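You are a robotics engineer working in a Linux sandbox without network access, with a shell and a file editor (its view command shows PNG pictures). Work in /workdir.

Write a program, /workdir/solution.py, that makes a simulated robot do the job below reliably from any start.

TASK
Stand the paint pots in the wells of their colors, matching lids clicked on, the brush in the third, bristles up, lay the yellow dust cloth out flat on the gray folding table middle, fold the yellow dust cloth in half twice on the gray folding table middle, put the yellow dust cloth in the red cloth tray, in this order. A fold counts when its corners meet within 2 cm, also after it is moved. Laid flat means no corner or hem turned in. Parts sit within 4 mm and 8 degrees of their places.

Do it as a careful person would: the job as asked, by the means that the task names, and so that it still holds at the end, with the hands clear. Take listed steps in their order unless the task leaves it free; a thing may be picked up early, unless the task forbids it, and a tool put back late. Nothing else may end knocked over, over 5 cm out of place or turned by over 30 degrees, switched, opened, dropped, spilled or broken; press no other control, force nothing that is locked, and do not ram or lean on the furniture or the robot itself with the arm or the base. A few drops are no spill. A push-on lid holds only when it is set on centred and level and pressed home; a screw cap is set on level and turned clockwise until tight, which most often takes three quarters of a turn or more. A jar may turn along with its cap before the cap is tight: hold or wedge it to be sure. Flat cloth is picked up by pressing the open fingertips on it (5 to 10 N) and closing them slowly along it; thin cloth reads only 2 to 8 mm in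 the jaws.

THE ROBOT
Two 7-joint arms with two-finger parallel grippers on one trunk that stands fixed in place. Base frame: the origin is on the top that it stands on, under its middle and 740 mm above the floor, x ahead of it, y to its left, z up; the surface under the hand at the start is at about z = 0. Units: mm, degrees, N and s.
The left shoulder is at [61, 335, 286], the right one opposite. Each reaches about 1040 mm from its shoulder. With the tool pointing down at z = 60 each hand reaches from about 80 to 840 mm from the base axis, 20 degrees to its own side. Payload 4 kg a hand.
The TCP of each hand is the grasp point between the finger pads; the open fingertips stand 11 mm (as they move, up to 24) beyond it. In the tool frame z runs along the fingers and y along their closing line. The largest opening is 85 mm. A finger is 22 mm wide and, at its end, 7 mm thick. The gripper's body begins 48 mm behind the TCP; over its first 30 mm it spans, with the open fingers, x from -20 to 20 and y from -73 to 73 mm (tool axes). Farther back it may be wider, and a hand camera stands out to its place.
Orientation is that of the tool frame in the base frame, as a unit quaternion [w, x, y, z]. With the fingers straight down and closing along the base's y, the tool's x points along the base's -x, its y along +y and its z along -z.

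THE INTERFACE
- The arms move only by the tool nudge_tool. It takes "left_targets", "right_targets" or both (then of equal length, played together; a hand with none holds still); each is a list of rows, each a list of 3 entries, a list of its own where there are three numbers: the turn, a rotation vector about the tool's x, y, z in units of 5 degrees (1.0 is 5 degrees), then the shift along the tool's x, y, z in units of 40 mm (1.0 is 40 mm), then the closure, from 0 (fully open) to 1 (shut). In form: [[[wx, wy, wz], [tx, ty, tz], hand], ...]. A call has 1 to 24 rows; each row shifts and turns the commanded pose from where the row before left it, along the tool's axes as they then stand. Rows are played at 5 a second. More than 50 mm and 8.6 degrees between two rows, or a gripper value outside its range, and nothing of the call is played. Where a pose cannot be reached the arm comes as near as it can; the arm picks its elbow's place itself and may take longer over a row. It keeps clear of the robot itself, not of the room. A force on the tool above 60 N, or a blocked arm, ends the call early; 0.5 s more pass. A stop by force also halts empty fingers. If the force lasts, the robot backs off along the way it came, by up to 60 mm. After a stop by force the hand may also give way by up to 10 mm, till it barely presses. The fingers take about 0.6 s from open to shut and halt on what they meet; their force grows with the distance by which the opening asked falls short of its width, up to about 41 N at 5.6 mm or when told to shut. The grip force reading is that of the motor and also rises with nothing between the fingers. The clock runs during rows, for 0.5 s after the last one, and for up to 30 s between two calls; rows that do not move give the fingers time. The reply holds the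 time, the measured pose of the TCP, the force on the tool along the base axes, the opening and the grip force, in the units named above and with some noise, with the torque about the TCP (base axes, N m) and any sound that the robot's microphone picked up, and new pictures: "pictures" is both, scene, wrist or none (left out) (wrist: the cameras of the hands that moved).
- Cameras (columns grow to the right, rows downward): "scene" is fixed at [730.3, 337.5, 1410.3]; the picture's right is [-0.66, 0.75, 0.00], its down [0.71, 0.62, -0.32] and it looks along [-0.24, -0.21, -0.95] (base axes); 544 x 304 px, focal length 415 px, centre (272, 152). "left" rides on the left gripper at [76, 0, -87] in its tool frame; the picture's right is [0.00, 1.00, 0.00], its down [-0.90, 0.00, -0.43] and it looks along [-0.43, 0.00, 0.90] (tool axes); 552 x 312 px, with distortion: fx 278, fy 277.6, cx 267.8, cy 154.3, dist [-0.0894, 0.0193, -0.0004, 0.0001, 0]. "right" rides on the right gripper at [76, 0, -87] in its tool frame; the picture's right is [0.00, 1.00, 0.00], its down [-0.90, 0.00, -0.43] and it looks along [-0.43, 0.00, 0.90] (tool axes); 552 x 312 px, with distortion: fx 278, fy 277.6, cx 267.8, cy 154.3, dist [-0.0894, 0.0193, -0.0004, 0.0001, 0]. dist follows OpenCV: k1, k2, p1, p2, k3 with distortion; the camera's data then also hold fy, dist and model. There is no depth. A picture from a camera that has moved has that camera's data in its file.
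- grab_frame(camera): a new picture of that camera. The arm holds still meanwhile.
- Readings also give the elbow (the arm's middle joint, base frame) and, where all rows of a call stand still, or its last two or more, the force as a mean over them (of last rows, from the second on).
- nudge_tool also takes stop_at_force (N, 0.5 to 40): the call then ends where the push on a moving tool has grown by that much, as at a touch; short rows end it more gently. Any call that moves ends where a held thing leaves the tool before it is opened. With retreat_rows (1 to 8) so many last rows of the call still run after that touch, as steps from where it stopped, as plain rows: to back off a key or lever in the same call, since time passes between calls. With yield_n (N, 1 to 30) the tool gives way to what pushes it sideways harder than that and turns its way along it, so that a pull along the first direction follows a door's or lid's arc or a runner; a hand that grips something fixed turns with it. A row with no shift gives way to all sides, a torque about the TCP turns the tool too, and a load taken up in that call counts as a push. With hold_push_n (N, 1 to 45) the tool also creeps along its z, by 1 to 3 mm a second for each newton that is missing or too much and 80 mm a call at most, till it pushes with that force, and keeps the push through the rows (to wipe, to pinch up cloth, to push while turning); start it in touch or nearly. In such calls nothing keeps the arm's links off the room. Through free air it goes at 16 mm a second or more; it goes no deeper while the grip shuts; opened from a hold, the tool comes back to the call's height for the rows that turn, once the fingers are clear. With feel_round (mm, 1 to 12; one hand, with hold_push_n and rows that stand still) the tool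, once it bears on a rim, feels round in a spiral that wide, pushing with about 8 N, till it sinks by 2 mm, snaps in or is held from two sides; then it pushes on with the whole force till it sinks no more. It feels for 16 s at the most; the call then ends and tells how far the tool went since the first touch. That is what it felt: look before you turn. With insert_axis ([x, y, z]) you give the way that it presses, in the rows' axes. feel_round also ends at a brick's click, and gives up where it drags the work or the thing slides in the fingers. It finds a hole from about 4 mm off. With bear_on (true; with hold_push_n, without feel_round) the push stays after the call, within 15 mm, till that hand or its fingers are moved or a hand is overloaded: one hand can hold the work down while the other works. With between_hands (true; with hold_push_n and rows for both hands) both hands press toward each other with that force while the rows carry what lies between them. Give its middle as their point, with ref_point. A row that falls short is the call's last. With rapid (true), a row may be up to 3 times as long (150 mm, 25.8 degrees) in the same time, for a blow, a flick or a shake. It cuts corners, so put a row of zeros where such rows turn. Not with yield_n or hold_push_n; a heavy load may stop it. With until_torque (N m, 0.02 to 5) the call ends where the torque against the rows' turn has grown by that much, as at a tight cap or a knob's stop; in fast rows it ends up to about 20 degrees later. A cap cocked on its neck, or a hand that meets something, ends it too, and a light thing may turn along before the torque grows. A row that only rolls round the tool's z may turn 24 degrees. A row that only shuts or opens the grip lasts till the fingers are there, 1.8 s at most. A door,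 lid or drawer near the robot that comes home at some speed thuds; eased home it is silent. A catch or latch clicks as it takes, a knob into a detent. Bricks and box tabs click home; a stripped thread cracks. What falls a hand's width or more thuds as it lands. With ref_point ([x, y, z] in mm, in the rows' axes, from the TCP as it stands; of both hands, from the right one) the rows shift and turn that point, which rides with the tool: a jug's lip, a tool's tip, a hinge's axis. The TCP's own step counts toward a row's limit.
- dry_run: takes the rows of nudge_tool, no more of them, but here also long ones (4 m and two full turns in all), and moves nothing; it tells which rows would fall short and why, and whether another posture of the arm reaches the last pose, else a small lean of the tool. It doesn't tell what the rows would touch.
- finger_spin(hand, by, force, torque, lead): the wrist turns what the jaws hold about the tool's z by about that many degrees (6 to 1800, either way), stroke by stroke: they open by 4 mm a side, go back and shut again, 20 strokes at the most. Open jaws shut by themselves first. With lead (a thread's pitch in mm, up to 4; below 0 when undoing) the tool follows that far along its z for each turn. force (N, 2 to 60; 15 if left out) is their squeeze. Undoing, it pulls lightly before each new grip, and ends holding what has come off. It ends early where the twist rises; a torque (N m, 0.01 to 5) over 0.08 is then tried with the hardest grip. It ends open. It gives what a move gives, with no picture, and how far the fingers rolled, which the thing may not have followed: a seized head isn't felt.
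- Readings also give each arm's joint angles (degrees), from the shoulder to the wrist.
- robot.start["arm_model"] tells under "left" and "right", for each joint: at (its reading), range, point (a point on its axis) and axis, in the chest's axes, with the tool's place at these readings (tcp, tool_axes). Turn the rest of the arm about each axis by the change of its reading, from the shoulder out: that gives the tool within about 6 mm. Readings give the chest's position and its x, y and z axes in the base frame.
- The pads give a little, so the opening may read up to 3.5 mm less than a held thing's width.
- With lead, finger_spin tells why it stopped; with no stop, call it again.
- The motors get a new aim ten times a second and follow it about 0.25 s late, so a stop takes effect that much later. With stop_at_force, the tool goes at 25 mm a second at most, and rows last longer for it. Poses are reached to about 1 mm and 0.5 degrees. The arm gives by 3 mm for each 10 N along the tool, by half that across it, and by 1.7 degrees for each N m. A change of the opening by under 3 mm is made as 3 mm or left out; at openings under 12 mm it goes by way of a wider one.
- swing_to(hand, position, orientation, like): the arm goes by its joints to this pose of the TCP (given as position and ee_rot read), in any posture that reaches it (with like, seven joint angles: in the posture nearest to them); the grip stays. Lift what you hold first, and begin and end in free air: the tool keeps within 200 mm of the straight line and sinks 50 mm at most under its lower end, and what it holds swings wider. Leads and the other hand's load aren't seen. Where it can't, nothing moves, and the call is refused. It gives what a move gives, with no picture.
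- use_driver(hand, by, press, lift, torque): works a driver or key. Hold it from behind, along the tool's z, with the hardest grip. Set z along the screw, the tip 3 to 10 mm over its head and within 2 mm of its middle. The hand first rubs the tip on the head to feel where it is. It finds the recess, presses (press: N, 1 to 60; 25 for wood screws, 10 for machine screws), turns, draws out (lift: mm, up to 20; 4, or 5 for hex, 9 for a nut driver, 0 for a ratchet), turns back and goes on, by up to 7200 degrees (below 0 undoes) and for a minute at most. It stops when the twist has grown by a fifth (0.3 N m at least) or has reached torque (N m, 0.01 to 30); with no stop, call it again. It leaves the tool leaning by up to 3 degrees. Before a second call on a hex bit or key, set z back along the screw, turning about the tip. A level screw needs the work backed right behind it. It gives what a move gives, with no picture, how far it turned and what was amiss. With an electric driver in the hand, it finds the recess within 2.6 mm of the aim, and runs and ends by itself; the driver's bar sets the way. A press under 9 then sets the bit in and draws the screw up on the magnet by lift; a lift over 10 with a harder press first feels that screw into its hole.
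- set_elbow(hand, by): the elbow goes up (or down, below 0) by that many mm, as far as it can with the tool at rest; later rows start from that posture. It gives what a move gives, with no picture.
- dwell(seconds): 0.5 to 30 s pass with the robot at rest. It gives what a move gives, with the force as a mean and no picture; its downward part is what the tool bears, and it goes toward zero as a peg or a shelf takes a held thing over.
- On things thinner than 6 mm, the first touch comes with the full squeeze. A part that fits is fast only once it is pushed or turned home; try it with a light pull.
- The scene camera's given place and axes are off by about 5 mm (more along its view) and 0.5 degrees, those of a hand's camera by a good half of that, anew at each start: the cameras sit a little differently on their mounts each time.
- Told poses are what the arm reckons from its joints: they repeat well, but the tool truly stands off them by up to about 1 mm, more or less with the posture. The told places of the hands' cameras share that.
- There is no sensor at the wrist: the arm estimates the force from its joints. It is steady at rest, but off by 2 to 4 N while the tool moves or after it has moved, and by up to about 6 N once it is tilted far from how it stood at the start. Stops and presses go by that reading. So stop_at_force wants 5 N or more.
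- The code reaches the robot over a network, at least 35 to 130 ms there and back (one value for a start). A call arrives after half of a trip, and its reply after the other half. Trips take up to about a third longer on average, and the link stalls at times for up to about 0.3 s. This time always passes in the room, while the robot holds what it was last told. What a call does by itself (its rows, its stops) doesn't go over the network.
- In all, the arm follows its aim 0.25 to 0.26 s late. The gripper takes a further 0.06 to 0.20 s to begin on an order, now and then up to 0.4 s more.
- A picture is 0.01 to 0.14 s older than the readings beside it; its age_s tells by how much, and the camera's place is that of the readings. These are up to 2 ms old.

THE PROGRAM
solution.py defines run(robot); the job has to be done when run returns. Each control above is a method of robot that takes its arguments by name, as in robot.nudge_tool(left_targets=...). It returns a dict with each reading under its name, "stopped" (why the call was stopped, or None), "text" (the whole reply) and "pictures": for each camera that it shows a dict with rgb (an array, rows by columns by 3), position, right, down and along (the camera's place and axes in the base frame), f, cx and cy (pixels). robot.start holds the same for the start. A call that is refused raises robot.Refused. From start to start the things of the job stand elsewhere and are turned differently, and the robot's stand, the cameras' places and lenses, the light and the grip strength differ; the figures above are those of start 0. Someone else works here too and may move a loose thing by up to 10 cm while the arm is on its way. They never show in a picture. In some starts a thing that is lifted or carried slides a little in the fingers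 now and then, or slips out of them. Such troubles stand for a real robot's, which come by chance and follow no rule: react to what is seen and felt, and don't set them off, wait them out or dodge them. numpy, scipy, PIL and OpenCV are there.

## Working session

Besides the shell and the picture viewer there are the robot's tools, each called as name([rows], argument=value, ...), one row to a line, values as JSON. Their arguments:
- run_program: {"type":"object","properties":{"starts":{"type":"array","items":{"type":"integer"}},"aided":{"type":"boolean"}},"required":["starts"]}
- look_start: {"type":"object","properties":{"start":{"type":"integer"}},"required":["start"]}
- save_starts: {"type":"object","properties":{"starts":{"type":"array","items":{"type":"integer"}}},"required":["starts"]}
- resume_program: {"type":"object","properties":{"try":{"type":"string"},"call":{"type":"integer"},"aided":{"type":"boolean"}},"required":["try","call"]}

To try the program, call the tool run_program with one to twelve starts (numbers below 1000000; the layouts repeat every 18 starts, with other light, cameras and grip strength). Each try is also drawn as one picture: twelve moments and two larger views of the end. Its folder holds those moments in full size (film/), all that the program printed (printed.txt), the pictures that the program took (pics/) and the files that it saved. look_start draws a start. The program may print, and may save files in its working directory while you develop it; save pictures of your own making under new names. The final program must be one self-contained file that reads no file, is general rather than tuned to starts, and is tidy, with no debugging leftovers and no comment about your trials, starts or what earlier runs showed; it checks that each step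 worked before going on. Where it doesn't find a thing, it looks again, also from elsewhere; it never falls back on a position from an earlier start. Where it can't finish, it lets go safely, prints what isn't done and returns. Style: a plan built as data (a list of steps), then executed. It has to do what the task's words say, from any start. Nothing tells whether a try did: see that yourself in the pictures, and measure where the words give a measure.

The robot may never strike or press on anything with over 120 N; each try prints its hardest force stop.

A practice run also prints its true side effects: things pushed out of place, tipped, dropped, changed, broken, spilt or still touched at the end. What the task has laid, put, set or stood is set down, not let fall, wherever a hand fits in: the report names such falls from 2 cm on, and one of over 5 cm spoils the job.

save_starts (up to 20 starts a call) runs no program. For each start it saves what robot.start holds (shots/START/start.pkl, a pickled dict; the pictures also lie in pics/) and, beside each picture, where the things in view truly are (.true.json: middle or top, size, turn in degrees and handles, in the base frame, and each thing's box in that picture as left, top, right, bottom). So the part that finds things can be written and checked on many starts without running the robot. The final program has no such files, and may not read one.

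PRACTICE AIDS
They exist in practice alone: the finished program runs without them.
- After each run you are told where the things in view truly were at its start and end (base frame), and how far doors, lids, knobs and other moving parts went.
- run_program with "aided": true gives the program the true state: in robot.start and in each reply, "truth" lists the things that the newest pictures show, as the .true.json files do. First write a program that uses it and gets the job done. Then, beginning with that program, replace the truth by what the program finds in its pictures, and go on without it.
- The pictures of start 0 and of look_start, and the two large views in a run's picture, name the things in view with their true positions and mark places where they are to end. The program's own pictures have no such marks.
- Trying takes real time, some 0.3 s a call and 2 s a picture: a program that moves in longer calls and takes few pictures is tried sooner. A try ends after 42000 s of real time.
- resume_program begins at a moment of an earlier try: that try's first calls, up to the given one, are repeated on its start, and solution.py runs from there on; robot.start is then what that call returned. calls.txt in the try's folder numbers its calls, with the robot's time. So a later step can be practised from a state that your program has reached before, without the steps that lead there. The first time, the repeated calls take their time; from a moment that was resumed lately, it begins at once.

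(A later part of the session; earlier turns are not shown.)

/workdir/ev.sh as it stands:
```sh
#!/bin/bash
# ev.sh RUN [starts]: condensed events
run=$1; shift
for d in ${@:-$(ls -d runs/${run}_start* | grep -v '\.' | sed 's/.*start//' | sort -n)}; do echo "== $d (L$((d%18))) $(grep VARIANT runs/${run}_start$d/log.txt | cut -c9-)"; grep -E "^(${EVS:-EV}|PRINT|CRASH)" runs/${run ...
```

```bash
cd /workdir && W=150 ./ev.sh 020 40 59 43 44 | grep -v glide | cut -c1-140
```

```text
== 40 (L4) 28 -8
160 see share 0.31 sides 183 worst 55 | n33 open 0.31 top 66 z [1,1,2,1] 03:121 12:154 01:118 23:215 02:208 13:212
184 pinch [2.7 2.4] lr o40 2@34 3@55 span 150 cost 7 at [270  90] c-75 | n35 open 0.3 top 57 z [1,1,10,4] 03:154 12:136 01:117 23:203 02:184
213 see share 0.62 sides 129 worst 27 | n37 open 0.61 top 35 z [1,1,1,1] 03:155 12:329 01:181 23:225 02:272 13:322
232 pinch [2.7 2.7] lr o40 1@34 2@33 span 303 cost 5 at [270 120] c-180 | n39 open 0.52 top 46 z [1,13,16,1] 03:161 12:328 01:167 23:200 02:
257 see share 0.95 sides 39 worst 22 | n41 open 0.95 top 17 z [1,1,12,1] 03:336 12:321 01:267 23:242
304 pinch [2.7 2.7] lr o40 0@33 1@33 span 243 cost 6 at [250 120] c105 | n43 open 0.84 top 42 z [13,8,13,1] 03:297 12:285 01:273 23:242
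331 see share 0.91 sides 76 worst 29 | n45 open 0.91 top 31 z [1,1,31,1] 03:337 12:313 01:258 23:240
353 pinch [2.7 2.7] rl o40 3@34 0@35 span 303 cost 2 at [230 150] c30 | n47 open 0.84 top 43 z [10,1,32,14] 03:326 12:321 01:223 23:199
385 see share 0.97 sides 23 worst 9 | n50 open 0.97 top 22 z [2,1,22,1] 03:325 12:315 01:275 23:262
406 pinch [2.4 2.7] rl o40 2@28 3@34 span 243 cost 2 at [250 120] c-45 | n52 open 0.87 top 37 z [1,1,24,3] 03:287 12:269 01:273 23:241
430 see share 0.92 sides 39 worst 11 | n54 open 0.92 top 17 z [1,1,15,1] 03:300 12:308 01:275 23:258
452 pinch [2.4 2.7] lr o40 0@33 1@33 span 243 cost 5 at [210 120] c120 | n56 open 0.83 top 44 z [12,8,18,2] 03:282 12:260 01:274 23:259
479 see share 0.97 sides 16 worst 9 | n58 open 0.97 top 17 z [1,1,17,5] 03:315 12:308 01:275 23:264
499 pinch [2.7 2.7] lr o40 0@34 1@34 span 243 cost 5 at [210 120] c120 | n60 open 0.84 top 47 z [15,8,17,4] 03:275 12:258 01:273 23:266
527 see share 0.89 sides 43 worst 20 | n62 open 0.9 top 27 z [1,1,17,6] 03:306 12:306 01:253 23:266
547 pinch [2.4 2.7] rl o40 2@21 3@33 span 243 cost 2 at [250 120] c-45 | n64 open 0.83 top 42 z [1,1,26,6] 03:292 12:269 01:263 23:245
570 see share 0.96 sides 20 worst 15 | n66 open 0.95 top 17 z [6,1,15,2] 03:331 12:307 01:275 23:255
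591 pinch [2.7 2.7] lr o40 0@33 1@34 span 243 cost 6 at [210 120] c120 | n68 open 0.84 top 43 z [13,9,16,4] 03:294 12:260 01:276 23:264
619 see share 0.97 sides 18 worst 6 | n70 open 0.97 top 17 z [1,1,16,5] 03:316 12:302 01:273 23:268
640 pinch [2.7 2.7] lr o40 0@34 1@34 span 243 cost 5 at [210 120] c120 | n72 open 0.84 top 48 z [12,7,15,5] 03:273 12:256 01:270 23:268
669 see share 0.92 sides 44 worst 35 | n75 open 0.92 top 30 z [1,1,16,4] 03:324 12:304 01:256 23:269
687 pinch [3.2 2.7] rl o40 2@16 3@35 span 243 cost 2 at [250 120] c-45 | n77 open 0.86 top 40 z [2,1,26,6] 03:285 12:271 01:276 23:256
712 see share 0.92 sides 41 worst 9 | n79 open 0.92 top 21 z [2,1,14,1] 03:303 12:309 01:277 23:244
735 pinch [2.7 2.7] lr o40 0@34 1@33 span 243 cost 5 at [210 120] c120 | n81 open 0.83 top 43 z [12,7,15,1] 03:283 12:260 01:277 23:254
PRINT lay the cloth out flat: the cloth does not come to lie flat
CAP
== 59 (L5) 23 -4
165 see share 0.25 sides 181 worst 31 | n33 open 0.26 top 73 z [1,1,2,1] 03:144 12:124 01:140 23:173 02:164 13:240
195 pinch [3.2 2.5] rl o40 2@34 3@34 span 186 cost 2 at [230  50] c-60 | n35 open 0.23 top 64 z [1,1,13,15] 03:155 12:128 01:139 23:154 02:1
232 see share 0.53 sides 116 worst 53 | n37 open 0.54 top 45 z [1,2,4,1] 03:310 12:267 01:134 23:198 02:345 13:315
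253 pinch [2.9 2.9] lr o40 1@33 2@32 span 243 cost 3 at [270  50] c-105 | n39 open 0.53 top 53 z [1,12,13,1] 03:318 12:288 01:95 23:182 02:3
278 see share 0.76 sides 72 worst 30 | n41 open 0.77 top 35 z [1,1,1,1] 03:333 12:259 01:246 23:253 02:389 13:381
302 pinch [2.9 2.5] rl o40 3@36 0@34 span 303 cost 5 at [270  50] c15 | n43 open 0.71 top 42 z [12,1,1,14] 03:318 12:305 01:178 23:229 02:38
332 see share 0.99 sides 12 worst 7 | n46 open 0.99 top 10 z [3,1,1,1] 03:318 12:337 01:275 23:273
353 pinch [2.9 2.9] lr o40 0@34 1@36 span 243 cost 0 at [250  50] c105 | n48 open 0.88 top 42 z [10,7,1,1] 03:286 12:285 01:275 23:272
382 see share 0.99 sides 4 worst 12 | n51 open 0.99 top 17 z [2,1,2,1] 03:336 12:338 01:267 23:274
404 pinch [2.9 2.9] lr o40 2@33 3@35 span 243 cost 1 at [250  50] c-75 | n53 open 0.88 top 41 z [2,1,10,4] 03:296 12:287 01:276 23:260
431 see share 1.02 sides 4 worst 3 | n56 open 1.0 top 7 z [2,1,1,1] 03:336 12:336 01:277 23:275
453 pinch [2.9 2.9] rl o40  span 244 cost 2 at [270  50] c-30 | n58 open 0.88 top 42 z [2,1,1,1] 03:289 12:290 01:275 23:276
472 see share 1.02 sides 3 worst 3 | n60 open 0.52 top 15 z [3,2,1,1] 03:3 12:5
507 pat  
512 see share 1.02 sides 4 worst 2 | n61 open 0.53 top 9 z [3,2,1,1] 03:3 12:4
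527 pinch [4.8 3.2] lr o85  span 137 cost 1 at [270  50] c-75 | n63 open 0.37 top 60 z [3,2,1,1] 03:2 12:2
533 put_back  
543 see share 0.92 sides 25 worst 6 | n64 open 0.47 top 27 z [3,2,1,1] 03:2 12:2
PRINT fold the cloth in half again: the first fold is not true
551 see share 0.46 sides 107 worst 7 | n66 open 0.47 top 27 z [3,2,1,1] 03:2 12:2
574 pinch [2.9 2.5] lr o40 3@32 2@32 span 243 cost 2 at [250  50] c105 | n68 open 0.45 top 43 z [15,10,1,1] 03:32 12:37
603 see share 0.98 sides 9 worst 12 | n71 open 0.98 top 17 z [2,1,3,1] 03:334 12:338 01:264 23:273
623 pinch [2.9 2.5] lr o40 2@33 3@35 span 243 cost 0 at [270  50] c-75 | n73 open 0.9 top 40 z [2,1,22,4] 03:293 12:299 01:276 23:265
650 see share 1.01 sides 4 worst 2 | n76 open 1.0 top 7 z [3,1,1,1] 03:335 12:336 01:277 23:273
668 pinch [2.9 2.5] lr o40  span 243 cost 2 at [250  50] c-90 | n78 open 0.88 top 41 z [3,1,1,1] 03:290 12:293 01:276 23:276
710 see share 1.02 sides 5 worst 3 | n81 open 0.51 top 8 z [3,2,1,1] 03:3 12:5
747 pat  
751 see share 1.03 sides 5 worst 3 | n82 open 0.51 top 7 z [3,2,1,1] 03:3 12:4
CAP
== 43 (L7) 28 -4
163 see share 0.28 sides 174 worst 19 | n34 open 0.29 top 69 z [1,1,12,1] 03:137 12:172 01:143 23:154 02:167 13:250
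194 pinch [4.1 2.8] lr o40 2@7 3@35 span 173 cost 2 at [270 152] c-90 | n36 open 0.26 top 60 z [1,4,10,8] 03:115 12:183 01:143 23:122 02:165
taut at 159 stopped in row 10 (left hand): the force
224 see share 0.69 sides 82 worst 20 | n38 open 0.69 top 37 z [1,2,18,1] 03:327 12:246 01:217 23:142 02:259 13:379
244 pinch [2.8 2.8] rl o40 3@34 0@34 span 303 cost 5 at [230 152] c30 | n40 open 0.64 top 41 z [12,2,19,10] 03:322 12:250 01:191 23:121 02:2
274 see share 1.00 sides 6 worst 6 | n43 open 1.0 top 12 z [1,1,12,1] 03:330 12:334 01:269 23:272
297 pinch [2.8 2.8] rl o40  span 243 cost 3 at [220 122] c-30 | n45 open 0.87 top 40 z [1,1,11,1] 03:292 12:292 01:268 23:272
314 see share 1.02 sides 4 worst 5 | n47 open 0.51 top 13 z [2,2,1,1] 03:7 12:3
349 pat  
354 see share 1.01 sides 4 worst 3 | n48 open 0.52 top 8 z [2,2,1,1] 03:6 12:3
389 pinch [4.3 3.6] rl o85  span 136 cost 3 at [220 122] c-120 | n50 open 0.37 top 59 z [3,3,2,1] 03:6 12:4
395 put_back  
PRINT fold the cloth in half again: the way is barred: an arm fell short
420 see share 0.48 sides 109 worst 6 | n52 open 0.49 top 23 z [2,3,1,1] 03:5 12:2
439 pinch [2.8 6.4] lr o40 0@31 1@33 span 225 cost 7 at [210 122] c135 | n54 open 0.45 top 43 z [20,14,5,1] 03:31 12:13
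467 see share 0.50 sides 113 worst 27 | n56 open 0.51 top 23 z [1,1,1,1] 12:63
488 pinch [2.4 2.4] lr o40 0@35 2@33 span 243 cost 7 at [230 152] c135 | n58 open 0.42 top 42 z [14,10,2,1] 12:36
516 see share 0.98 sides 25 worst 6 | n61 open 0.97 top 15 z [1,1,8,1] 03:313 12:336 01:270 23:273
536 pinch [2.4 2.8] rl o40 2@33 3@35 span 243 cost 3 at [250 122] c-45 | n63 open 0.88 top 42 z [1,1,15,9] 03:286 12:296 01:271 23:276
561 see share 1.00 sides 9 worst 5 | n66 open 1.0 top 10 z [1,1,2,1] 03:332 12:337 01:273 23:270
581 pinch [2.8 2.8] lr o40 0@32 1@34 span 243 cost 7 at [230 152] c135 | n68 open 0.89 top 42 z [13,9,2,1] 03:288 12:288 01:267 23:277
608 see share 1.00 sides 16 worst 6 | n71 open 1.0 top 17 z [1,1,2,1] 03:319 12:337 01:273 23:277
627 pinch [2.8 2.8] rl o40 2@34 3@36 span 243 cost 3 at [250 122] c-45 | n73 open 0.88 top 42 z [1,1,14,10] 03:279 12:297 01:274 23:277
654 see share 1.00 sides 10 worst 4 | n76 open 1.0 top 11 z [1,1,2,1] 03:333 12:338 01:275 23:269
674 pinch [2.8 2.8] rl o40  span 241 cost 3 at [220 122] c-30 | n78 open 0.88 top 42 z [1,1,1,1] 03:288 12:293 01:274 23:276
694 see share 1.03 sides 4 worst 4 | n80 open 0.52 top 10 z [2,3,1,1] 03:5 12:3
730 pat  
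735 see share 1.01 sides 5 worst 4 | n81 open 0.52 top 8 z [2,3,1,1] 03:5 12:3
CAP
== 44 (L8) 28 -8
169 see share 0.27 sides 130 worst 124 | n34 open 0.28 top 62 z [1,3,2,1] 03:118 12:138 01:152 23:209 02:155 13:262
187 pinch [2.9 2.3] lr o40 2@33 3@33 span 243 cost 2 at [250  70] c-90 | n36 open 0.26 top 60 z [1,3,9,12] 03:101 12:121 01:152 23:171 02:13
taut at 211 stopped in row 16 (left hand): the force
219 see share 0.90 sides 40 worst 22 | n39 open 0.9 top 28 z [1,1,1,1] 03:333 12:309 01:276 23:238
243 pinch [2.9 2.9] lr o40 0@34 1@33 span 243 cost 4 at [250  70] c90 | n41 open 0.83 top 40 z [10,8,1,1] 03:288 12:282 01:277 23:262
270 see share 0.94 sides 45 worst 27 | n43 open 0.93 top 27 z [1,1,2,1] 03:336 12:320 01:244 23:276
287 pinch [2.3 2.9] lr o40 2@35 3@34 span 243 cost 1 at [250  70] c-90 | n45 open 0.82 top 42 z [1,1,12,7] 03:290 12:281 01:258 23:276
314 see share 1.02 sides 4 worst 3 | n48 open 1.0 top 6 z [1,1,2,1] 03:335 12:336 01:276 23:276
333 pinch [2.9 2.9] lr o40  span 244 cost 4 at [240  70] c-90 | n50 open 0.88 top 41 z [1,1,2,1] 03:292 12:288 01:276 23:277
358 see share 1.03 sides 5 worst 3 | n53 open 0.54 top 11 z [3,4,1,1] 03:2 12:4
395 pat  
403 see share 1.02 sides 5 worst 2 | n55 open 0.54 top 7 z [3,4,1,1] 03:2 12:4
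424 pinch [3.6 4.4] lr o85  span 136 cost 2 at [220 100] c15 | n57 open 0.38 top 61 z [2,1,1,1] 03:4 12:26
430 put_back  
440 see share 0.97 sides 22 worst 12 | n58 open 0.5 top 26 z [2,2,1,1] 03:2 12:24
PRINT fold the cloth in half again: the first fold is not true
448 see share 0.49 sides 107 worst 11 | n60 open 0.5 top 26 z [2,2,1,1] 03:2 12:24
472 pinch [2.9 1.6] lr o40 3@33 2@33 span 243 cost 2 at [230  70] c105 | n62 open 0.46 top 41 z [14,24,6,1] 03:28 12:25
478 put_back  
487 see share 0.50 sides 110 worst 10 | n63 open 0.5 top 17 z [2,15,1,1] 03:5 12:23
507 pinch [2.9 4.4] lr o40 0@30 2@34 span 243 cost 2 at [230  70] c105 | n65 open 0.46 top 44 z [13,15,18,1] 03:41 12:24
534 see share 0.45 sides 124 worst 42 | n67 open 0.45 top 30 z [1,1,4,1] 12:49
555 pinch [2.3 3.2] lr o40 0@33 2@40 span 243 cost 2 at [250  70] c90 | n69 open 0.4 top 45 z [15,12,22,1] 12:61
583 see share 0.50 sides 93 worst 76 | n71 open 0.52 top 30 z [1,1,8,1] 03:233 12:85 01:210 23:192 02:295 13:150
603 pinch [2.9 2.9] rl o40 3@49 0@34 span 303 cost 3 at [250 130] c30 | n73 open 0.47 top 42 z [11,1,12,1] 03:206 12:103 01:176 23:164 02:27
644 see share 0.79 sides 129 worst 25 | n75 open 0.79 top 23 z [1,15,3,1] 03:328 12:329 01:268 23:110 02:417 13:311
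664 pinch [2.9 2.9] lr o40 0@34 1@32 span 243 cost 3 at [250  70] c90 | n77 open 0.72 top 41 z [15,7,3,1] 03:295 12:286 01:261 23:120 02:390
696 see share 0.98 sides 14 worst 9 | n80 open 0.98 top 16 z [1,5,4,1] 03:312 12:335 01:273 23:275
717 pinch [2.9 2.9] lr o40 2@33 3@35 span 243 cost 1 at [250  70] c-90 | n82 open 0.88 top 40 z [1,5,10,7] 03:274 12:283 01:273 23:272
743 see share 1.02 sides 6 worst 4 | n85 open 1.0 top 8 z [1,5,2,1] 03:333 12:335 01:275 23:272
CAP
```

```bash
cd /workdir && W=150 ./ev.sh 020 63 50 52 53 | grep -v glide | cut -c1-140
```

```text
== 63 (L9) 23 -4
168 see share 0.31 sides 153 worst 67 | n33 open 0.32 top 67 z [1,1,1,1] 03:170 12:93 01:125 23:218 02:179 13:238
185 pinch [2.8 2.4] lr o40 2@33 3@34 span 243 cost 9 at [230  50] c-75 | n35 open 0.29 top 65 z [1,1,12,11] 03:147 12:72 01:125 23:197 02:15
216 see share 0.99 sides 3 worst 6 | n37 open 0.99 top 8 z [1,1,1,1] 03:334 12:327 01:272 23:270
233 pinch [1.6 2.4] rl o40  span 240 cost 8 at [232  20] c-15 | n39 open 0.89 top 38 z [1,1,1,1] 03:289 12:295 01:272 23:277
238 put_back  
PRINT fold the cloth in half: the middles of the cloth's sides could not be taken
253 see share 0.96 sides 30 worst 11 | n41 open 0.97 top 21 z [1,1,1,1] 03:334 12:298 01:274 23:278
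274 pinch [2.8 2.8] lr o40 0@35 1@35 span 243 cost 3 at [230  50] c90 | n43 open 0.87 top 41 z [12,8,1,1] 03:294 12:276 01:274 23:278
304 see share 1.00 sides 18 worst 13 | n46 open 0.98 top 17 z [1,1,1,1] 03:337 12:337 01:268 23:278
324 pinch [2.4 2.8] lr o40 2@34 3@33 span 243 cost 4 at [230  50] c-75 | n48 open 0.85 top 42 z [1,1,10,8] 03:289 12:292 01:278 23:279
351 see share 0.99 sides 21 worst 19 | n51 open 0.99 top 18 z [1,1,1,1] 03:337 12:336 01:279 23:268
370 pinch [2.8 2.8] lr o40 0@35 1@35 span 243 cost 3 at [230  50] c90 | n53 open 0.88 top 43 z [13,7,1,1] 03:294 12:287 01:279 23:277
398 see share 0.96 sides 18 worst 3 | n55 open 0.94 top 9 z [1,1,1,1] 03:301 12:301 01:275 23:278
417 pinch [2.4 2.8] lr o40 2@19 3@21 span 243 cost 4 at [230  50] c-75 | n57 open 0.83 top 43 z [1,1,1,1] 03:260 12:262 01:277 23:276
444 see share 0.94 sides 29 worst 12 | n59 open 0.94 top 18 z [1,1,1,1] 03:304 12:304 01:278 23:273
464 pinch [3.2 3.2] lr o40 0@35 1@35 span 243 cost 3 at [230  50] c90 | n61 open 0.83 top 42 z [12,8,1,1] 03:261 12:258 01:279 23:276
491 see share 0.93 sides 36 worst 19 | n63 open 0.93 top 18 z [1,1,1,1] 03:302 12:302 01:267 23:278
511 pinch [2.8 3.2] lr o40 2@19 3@19 span 243 cost 5 at [230  50] c-75 | n65 open 0.84 top 41 z [1,1,3,1] 03:259 12:260 01:278 23:279
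536 see share 0.91 sides 46 worst 3 | n67 open 0.91 top 25 z [1,1,2,1] 03:303 12:263 01:279 23:274
559 pinch [2.4 3.2] lr o40 0@35 1@34 span 243 cost 3 at [230  50] c90 | n69 open 0.8 top 42 z [10,9,1,1] 03:256 12:238 01:277 23:273
587 see share 0.93 sides 39 worst 20 | n71 open 0.93 top 18 z [1,1,1,1] 03:302 12:303 01:266 23:274
606 pinch [2.4 2.8] lr o40 2@20 3@18 span 243 cost 5 at [230  50] c-75 | n73 open 0.84 top 42 z [1,1,3,1] 03:266 12:265 01:277 23:276
631 see share 0.94 sides 28 worst 9 | n75 open 0.94 top 18 z [1,1,1,1] 03:303 12:301 01:277 23:272
653 pinch [2.8 2.4] lr o40 0@34 1@35 span 243 cost 3 at [230  50] c90 | n77 open 0.83 top 41 z [12,8,1,1] 03:262 12:254 01:278 23:275
679 see share 0.94 sides 29 worst 15 | n79 open 0.94 top 18 z [1,1,1,1] 03:303 12:303 01:269 23:276
696 pinch [2.8 2.8] lr o40 2@19 3@18 span 243 cost 5 at [230  50] c-75 | n81 open 0.83 top 42 z [1,1,4,1] 03:265 12:255 01:277 23:273
724 see share 0.93 sides 30 worst 6 | n84 open 0.93 top 16 z [1,1,1,1] 03:302 12:291 01:278 23:273
746 pinch [2.4 2.4] lr o40 0@36 1@35 span 243 cost 3 at [230  50] c90 | n86 open 0.82 top 42 z [11,6,1,1] 03:260 12:251 01:278 23:275
CAP
== 50 (L14) 28 -4
148 see share 0.28 sides 174 worst 40 | n33 open 0.29 top 71 z [1,14,12,1] 03:181 12:176 01:127 23:185 02:183 13:277
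170 pinch [0.4 3.3] rl o40 3@32 0@48 span 191 cost 2 at [250 100] c75 | n35 open 0.32 top 69 z [1,1,6,1] 03:188 12:126 01:142 23:206 02:191 
174 put_back  
185 see share 0.37 sides 111 worst 95 | n36 open 0.38 top 53 z [1,1,4,1] 03:186 12:164 01:150 23:228 02:223 13:283
215 pinch [2.9 2.4] rl o40 2@34 3@35 span 225 cost 2 at [230 100] c-45 | n38 open 0.37 top 50 z [1,1,11,8] 03:158 12:176 01:150 23:191 02:21
248 see share 1.00 sides 9 worst 5 | n41 open 1.0 top 10 z [1,1,1,1] 03:333 12:332 01:271 23:265
271 pinch [2.4 2.9] lr o40 0@34 1@34 span 243 cost 7 at [210 130] c120 | n43 open 0.87 top 40 z [10,8,1,1] 03:283 12:282 01:265 23:270
301 see share 0.98 sides 29 worst 6 | n46 open 0.98 top 15 z [1,1,2,1] 03:314 12:336 01:270 23:273
323 pinch [2.4 2.4] rl o40 2@35 3@35 span 225 cost 1 at [230 100] c-45 | n48 open 0.9 top 40 z [1,1,7,10] 03:285 12:331 01:270 23:233
354 see share 0.99 sides 13 worst 6 | n51 open 0.99 top 13 z [1,1,1,1] 03:332 12:335 01:273 23:259
375 pinch [2.4 2.4] lr o40 0@33 1@35 span 243 cost 7 at [210 130] c120 | n53 open 0.88 top 41 z [13,9,2,1] 03:292 12:289 01:268 23:271
403 see share 1.00 sides 19 worst 7 | n56 open 1.0 top 15 z [1,2,1,1] 03:317 12:338 01:273 23:273
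424 pinch [2.  2.9] lr o40 0@32 1@36 span 243 cost 6 at [210 130] c120 | n58 open 0.89 top 39 z [26,8,1,1] 03:294 12:293 01:279 23:275
453 see share 0.97 sides 27 worst 14 | n61 open 0.97 top 13 z [2,2,2,1] 03:319 12:338 01:273 23:277
475 pinch [3.5 2.9] lr o40 0@36 1@35 span 243 cost 5 at [210 130] c120 | n63 open 0.85 top 44 z [12,8,2,1] 03:283 12:290 01:267 23:276
502 see share 0.98 sides 35 worst 10 | n65 open 0.98 top 18 z [1,2,2,1] 03:309 12:338 01:274 23:276
522 pinch [2.4 2.4] rl o40 2@34 3@34 span 243 cost 1 at [230 100] c-45 | n67 open 0.87 top 40 z [3,1,12,7] 03:282 12:297 01:274 23:278
549 see share 0.99 sides 10 worst 10 | n70 open 0.99 top 17 z [2,2,4,1] 03:336 12:336 01:275 23:269
567 pinch [2.9 2.4] rl o40 0@33 1@34 span 243 cost 6 at [230  70] c90 | n72 open 0.89 top 42 z [11,11,5,1] 03:297 12:292 01:274 23:277
593 see share 1.00 sides 13 worst 3 | n75 open 0.99 top 17 z [1,2,4,1] 03:336 12:321 01:276 23:278
614 pinch [2.9 2.4] lr o40 2@32 3@35 span 243 cost 3 at [230 100] c-60 | n77 open 0.87 top 40 z [1,2,8,7] 03:286 12:291 01:276 23:278
644 see share 1.01 sides 6 worst 2 | n80 open 1.0 top 7 z [1,2,4,1] 03:334 12:335 01:277 23:273
662 pinch [2.4 2.9] lr o40  span 243 cost 3 at [240  70] c-90 | n82 open 0.88 top 42 z [1,2,4,1] 03:287 12:291 01:276 23:278
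685 see share 1.04 sides 10 worst 3 | n84 open 0.51 top 16 z [2,6,1,1] 03:7 12:9
720 pat  
728 see share 1.03 sides 10 worst 4 | n86 open 0.54 top 9 z [2,6,1,1] 03:6 12:9
751 pinch [4.8 4. ] lr o85  span 136 cost 2 at [220 100] c15 | n88 open 0.38 top 59 z [3,5,1,1] 03:3 12:9
756 put_back  
CAP
== 52 (L16) 28 -8
155 see share 0.27 sides 154 worst 79 | n33 open 0.3 top 63 z [1,1,2,10] 03:57
176 pinch [2.8 2.4] rl o40 2@34 3@21 span 243 cost 5 at [250 100] c-60 | n35 open 0.27 top 59 z [5,1,9,35] 03:83 12:107 01:152 23:137 02:155
208 see share 0.99 sides 4 worst 12 | n38 open 0.99 top 23 z [1,1,1,23] 03:314 12:331 01:270 23:250
234 pinch [2.8 2.8] lr o40 0@35 1@34 span 243 cost 6 at [250  70] c105 | n40 open 0.89 top 43 z [14,7,1,24] 03:278 12:281 01:274 23:259
267 see share 1.00 sides 33 worst 10 | n43 open 0.98 top 54 z [1,1,1,40] 03:310 12:337 01:276 23:251
289 pinch [2.8 2.4] lr o40 0@34 1@34 span 243 cost 3 at [250  70] c105 | n45 open 0.86 top 41 z [12,7,1,24] 03:276 12:290 01:277 23:249
317 see share 0.96 sides 18 worst 12 | n47 open 0.95 top 51 z [1,1,1,51] 03:313 12:298 01:273 23:244
338 pinch [2.8 2.4] lr o40 0@35 1@37 span 243 cost 3 at [250  70] c105 | n49 open 0.83 top 41 z [14,6,1,41] 03:277 12:249 01:275 23:244
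366 see share 0.94 sides 35 worst 15 | n51 open 0.92 top 53 z [1,1,1,53] 03:318 12:300 01:268 23:252
384 pinch [2.8 2.8] lr o40 0@35 1@35 span 243 cost 3 at [250  70] c105 | n53 open 0.82 top 43 z [11,7,1,42] 03:271 12:251 01:269 23:242
412 see share 0.97 sides 19 worst 7 | n55 open 0.95 top 52 z [1,1,1,52] 03:319 12:300 01:275 23:254
432 pinch [2.8 2.8] lr o40 0@35 1@35 span 243 cost 3 at [250  70] c105 | n57 open 0.82 top 45 z [13,6,1,45] 03:275 12:247 01:276 23:245
462 see share 0.96 sides 20 worst 12 | n59 open 0.94 top 53 z [1,1,1,53] 03:311 12:301 01:274 23:244
481 pinch [2.8 2.8] lr o40 0@34 1@35 span 243 cost 3 at [250  70] c105 | n61 open 0.83 top 41 z [13,6,1,40] 03:277 12:248 01:275 23:245
508 see share 0.96 sides 28 worst 13 | n63 open 0.93 top 53 z [1,1,1,53] 03:318 12:301 01:269 23:253
528 pinch [2.8 3.2] lr o40 0@34 1@34 span 243 cost 3 at [250  70] c105 | n65 open 0.83 top 43 z [12,6,1,43] 03:274 12:250 01:271 23:245
555 see share 0.98 sides 18 worst 6 | n67 open 0.95 top 52 z [1,1,1,52] 03:318 12:300 01:276 23:254
574 pinch [2.8 2.8] lr o40 0@35 1@36 span 243 cost 3 at [250  70] c105 | n69 open 0.82 top 43 z [10,6,1,43] 03:272 12:248 01:277 23:243
603 see share 0.93 sides 39 worst 18 | n71 open 0.9 top 52 z [1,1,1,52] 03:319 12:300 01:257 23:255
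622 pinch [2.8 0. ] lr o40 2@19 3@22 span 243 cost 10 at [250 100] c-60 | n73 open 0.85 top 49 z [1,1,2,47] 03:298 12:261 01:267 23:255
627 put_back  
639 see share 0.89 sides 62 worst 19 | n74 open 0.87 top 53 z [1,1,1,53] 03:312 12:279 01:267 23:245
655 pinch [2.  2.8] lr o40 1@34 2@31 span 243 cost 8 at [270 130] c-105 | n76 open 0.86 top 42 z [1,12,15,41] 03:325 12:283 01:231 23:219
680 see share 0.71 sides 77 worst 29 | n78 open 0.72 top 36 z [1,1,1,3] 03:198 12:272 01:276 23:242 02:394 13:290
725 pinch [3.6 2.8] lr o40 3@37 0@34 span 225 cost 7 at [250  70] c75 | n80 open 0.7 top 47 z [21,1,1,26] 03:202 12:306 01:236 23:243 02:382
PRINT lay the cloth out flat: the cloth does not come to lie flat
757 see share 0.80 sides 63 worst 11 | n83 open 0.79 top 29 z [1,1,3,3] 03:200 12:213 01:274 23:257 02:347 13:325
CAP
== 53 (L17) 23 -4
PRINT cream pot: the cream pot slipped from the fingers
PRINT cream pot: the cream pot slipped from the fingers
188 see share 0.33 sides 134 worst 73 | n41 open 0.34 top 69 z [1,1,3,1] 03:172 12:147 01:131 23:220 02:190 13:270
210 pinch [2.4 2.4] lr o40 2@34 3@35 span 243 cost 5 at [230 100] c-60 | n43 open 0.32 top 68 z [1,1,16,10] 03:149 12:130 01:131 23:200 02:1
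242 see share 0.99 sides 5 worst 6 | n45 open 1.0 top 6 z [1,1,1,1] 03:333 12:330 01:273 23:274
262 pinch [2. 2.] lr o40  span 239 cost 2 at [250  70] c-90 | n47 open 0.85 top 31 z [1,1,1,1] 03:268 12:291 01:273 23:278
267 put_back  
PRINT fold the cloth in half: the middles of the cloth's sides could not be taken
283 see share 0.88 sides 67 worst 12 | n50 open 0.89 top 18 z [1,1,1,1] 03:261 12:315 01:273 23:276
301 pinch [2.7 3.2] rl o40 2@35 3@35 span 243 cost 1 at [230 100] c-45 | n52 open 0.8 top 42 z [1,1,10,10] 03:235 12:287 01:274 23:277
328 see share 1.00 sides 5 worst 5 | n55 open 1.0 top 7 z [1,1,1,1] 03:333 12:333 01:272 23:275
350 pinch [2.4 2.4] rl o46  span 236 cost 2 at [250  70] c-15 | n57 open 0.88 top 43 z [1,1,1,1] 03:288 12:288 01:272 23:278
369 see share 1.03 sides 4 worst 5 | n59 open 0.52 top 13 z [3,3,1,1] 03:3 12:7
404 pat  
409 see share 1.01 sides 4 worst 4 | n60 open 0.52 top 5 z [3,3,1,1] 03:3 12:7
435 pinch [4.1 3.6] rl o85  span 136 cost 1 at [270  70] c60 | n62 open 0.39 top 61 z [2,1,1,1] 03:2 12:32
441 put_back  
468 see share 0.95 sides 31 worst 13 | n63 open 0.48 top 28 z [2,2,1,1] 03:2 12:29
PRINT fold the cloth in half again: the first fold is not true
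477 see share 0.48 sides 108 worst 13 | n65 open 0.48 top 28 z [2,2,1,1] 03:2 12:29
left the tool pinch<g<spread
497 pinch [6.5 0. ] lr o40 3@33 2@34 span 243 cost 6 at [250 130] c150 | n67 open 0.47 top 45 z [16,4,1,11] 03:6 12:20
502 put_back  
511 see share 0.49 sides 110 worst 5 | n68 open 0.5 top 20 z [3,6,1,1] 03:3 12:16
531 pinch [4.4 2.4] lr o40 0@34 1@29 span 243 cost 6 at [250 130] c150 | n70 open 0.47 top 44 z [18,10,1,9] 03:11 12:41
556 see share 0.47 sides 107 worst 27 | n72 open 0.48 top 39 z [1,1,1,1] 03:45
576 pinch [3.2 2.4] rl o40 1@34 2@11 span 303 cost 4 at [250 130] c-30 | n74 open 0.45 top 44 z [1,7,1,1] 03:36
taut at 282 stopped in row 14 (right hand): the held
604 see share 0.29 sides 149 worst 13 | n76 open 0.3 top 39 z [1,3,3,6] 03:56 12:58 02:48
623 pinch [2.4 2.4] rl o40 1@54 3@88 span 243 cost 2 at [230 100] c-45 | n78 open 0.29 top 42 z [1,11,7,6] 03:64
651 see share 0.55 sides 186 worst 50 | n80 open 0.56 top 33 z [18,12,1,6] 03:60
671 pinch [2.7 2.7] lr o40 2@35 1@32 span 303 cost 6 at [250 100] c-135 | n82 open 0.51 top 43 z [7,12,16,6] 03:76 12:318 01:206 23:162 02:1
696 see share 0.93 sides 37 worst 22 | n84 open 0.94 top 20 z [1,1,1,1] 03:328 12:300 01:260 23:274
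718 pinch [2.4 2.4] lr o40 3@36 2@34 span 243 cost 4 at [250 130] c150 | n86 open 0.87 top 43 z [1,1,10,10] 03:281 12:284 01:267 23:267
741 see share 0.98 sides 12 worst 7 | n88 open 0.99 top 14 z [1,1,1,1] 03:326 12:322 01:268 23:273
758 pinch [2.4 2.4] rl o46  span 235 cost 2 at [270 100] c-15 | n90 open 0.87 top 43 z [1,1,1,1] 03:286 12:286 01:270 23:273
CAP
```

```bash
cd /workdir; ls runs | sed 's/_.*//' | uniq -c | tr '\n' ' '; head -c 1500 src/x1.py
```

```text
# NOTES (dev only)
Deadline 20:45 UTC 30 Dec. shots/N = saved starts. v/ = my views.
      1 002       1 003       4 004      12 005      12 006      12 007       1 008       1 009      12 010      12 011      12 012      12 013      12 014      12 015      12 016      12 017      12 018      12 019      12 020 def tray_blocks(t):
    c = np.array(t['centre'][:2]); P = c + spun(np.array([[1, 1], [1, -1], [-1, -1], [-1, 1]]) * [110, 95], t['yaw'])
    return [block(P[i], P[i - 1], 3, 30) for i in range(4)]

def pinch(b, hands, ways, held=False):
    b.travel({h: w[0] for h, w in zip(hands, ways)})
    low = [w[1] for w in ways]
    b.play(Path(*hands).to(*[moved(p, dz=16) for p in low]).to(*[moved(p, dz=1.5) for p in low], rows=2))
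    b.play(Path(*hands).wait(4), hold_push_n=7)
    if held:
        b.play(Path(*hands).grip(14, 2).grip(0), hold_push_n=7)
    else:
        p = Path(*hands); w0 = low[0][6]; starts = p.ends()
        for w in np.linspace(w0, 0, 8)[1:]:
            p.to(*[moved(s, dz=tip_reach(w) - tip_reach(w0), opening=w) for s in starts])
        b.play(p.wait(3))

def pinch_options(h, xy, inward, opening=40, devs=(0, -20, 20), leans=(0, -12, 12)):
    out = []
    for dev in devs:
        for yaw in h.yaws(xy, inward + dev + 90):
            for lean in leans:
                low = tip_pose(xy, 1.5, yaw, heading(yaw) * lean, opening)
                out.append(([moved(low, dz=135), low], yaw, (dev / 30) ** 2 + (lean / 15) ** 2))
    return out

def run(robot):
    b = Body(robot); L, R = b.hands; hands = (L, R)
    T = {t['name']: t for t in robot.start['truth']}
    C = np.array(T['yellow dust cloth']['own_corners']); c = np.array(T['yellow dust cloth']['centre'])
    mid = np.array(T['pot holder']['centre'][:2]) - (400, 34)
    b.blocks = lambda: tray_blocks(T['red
```

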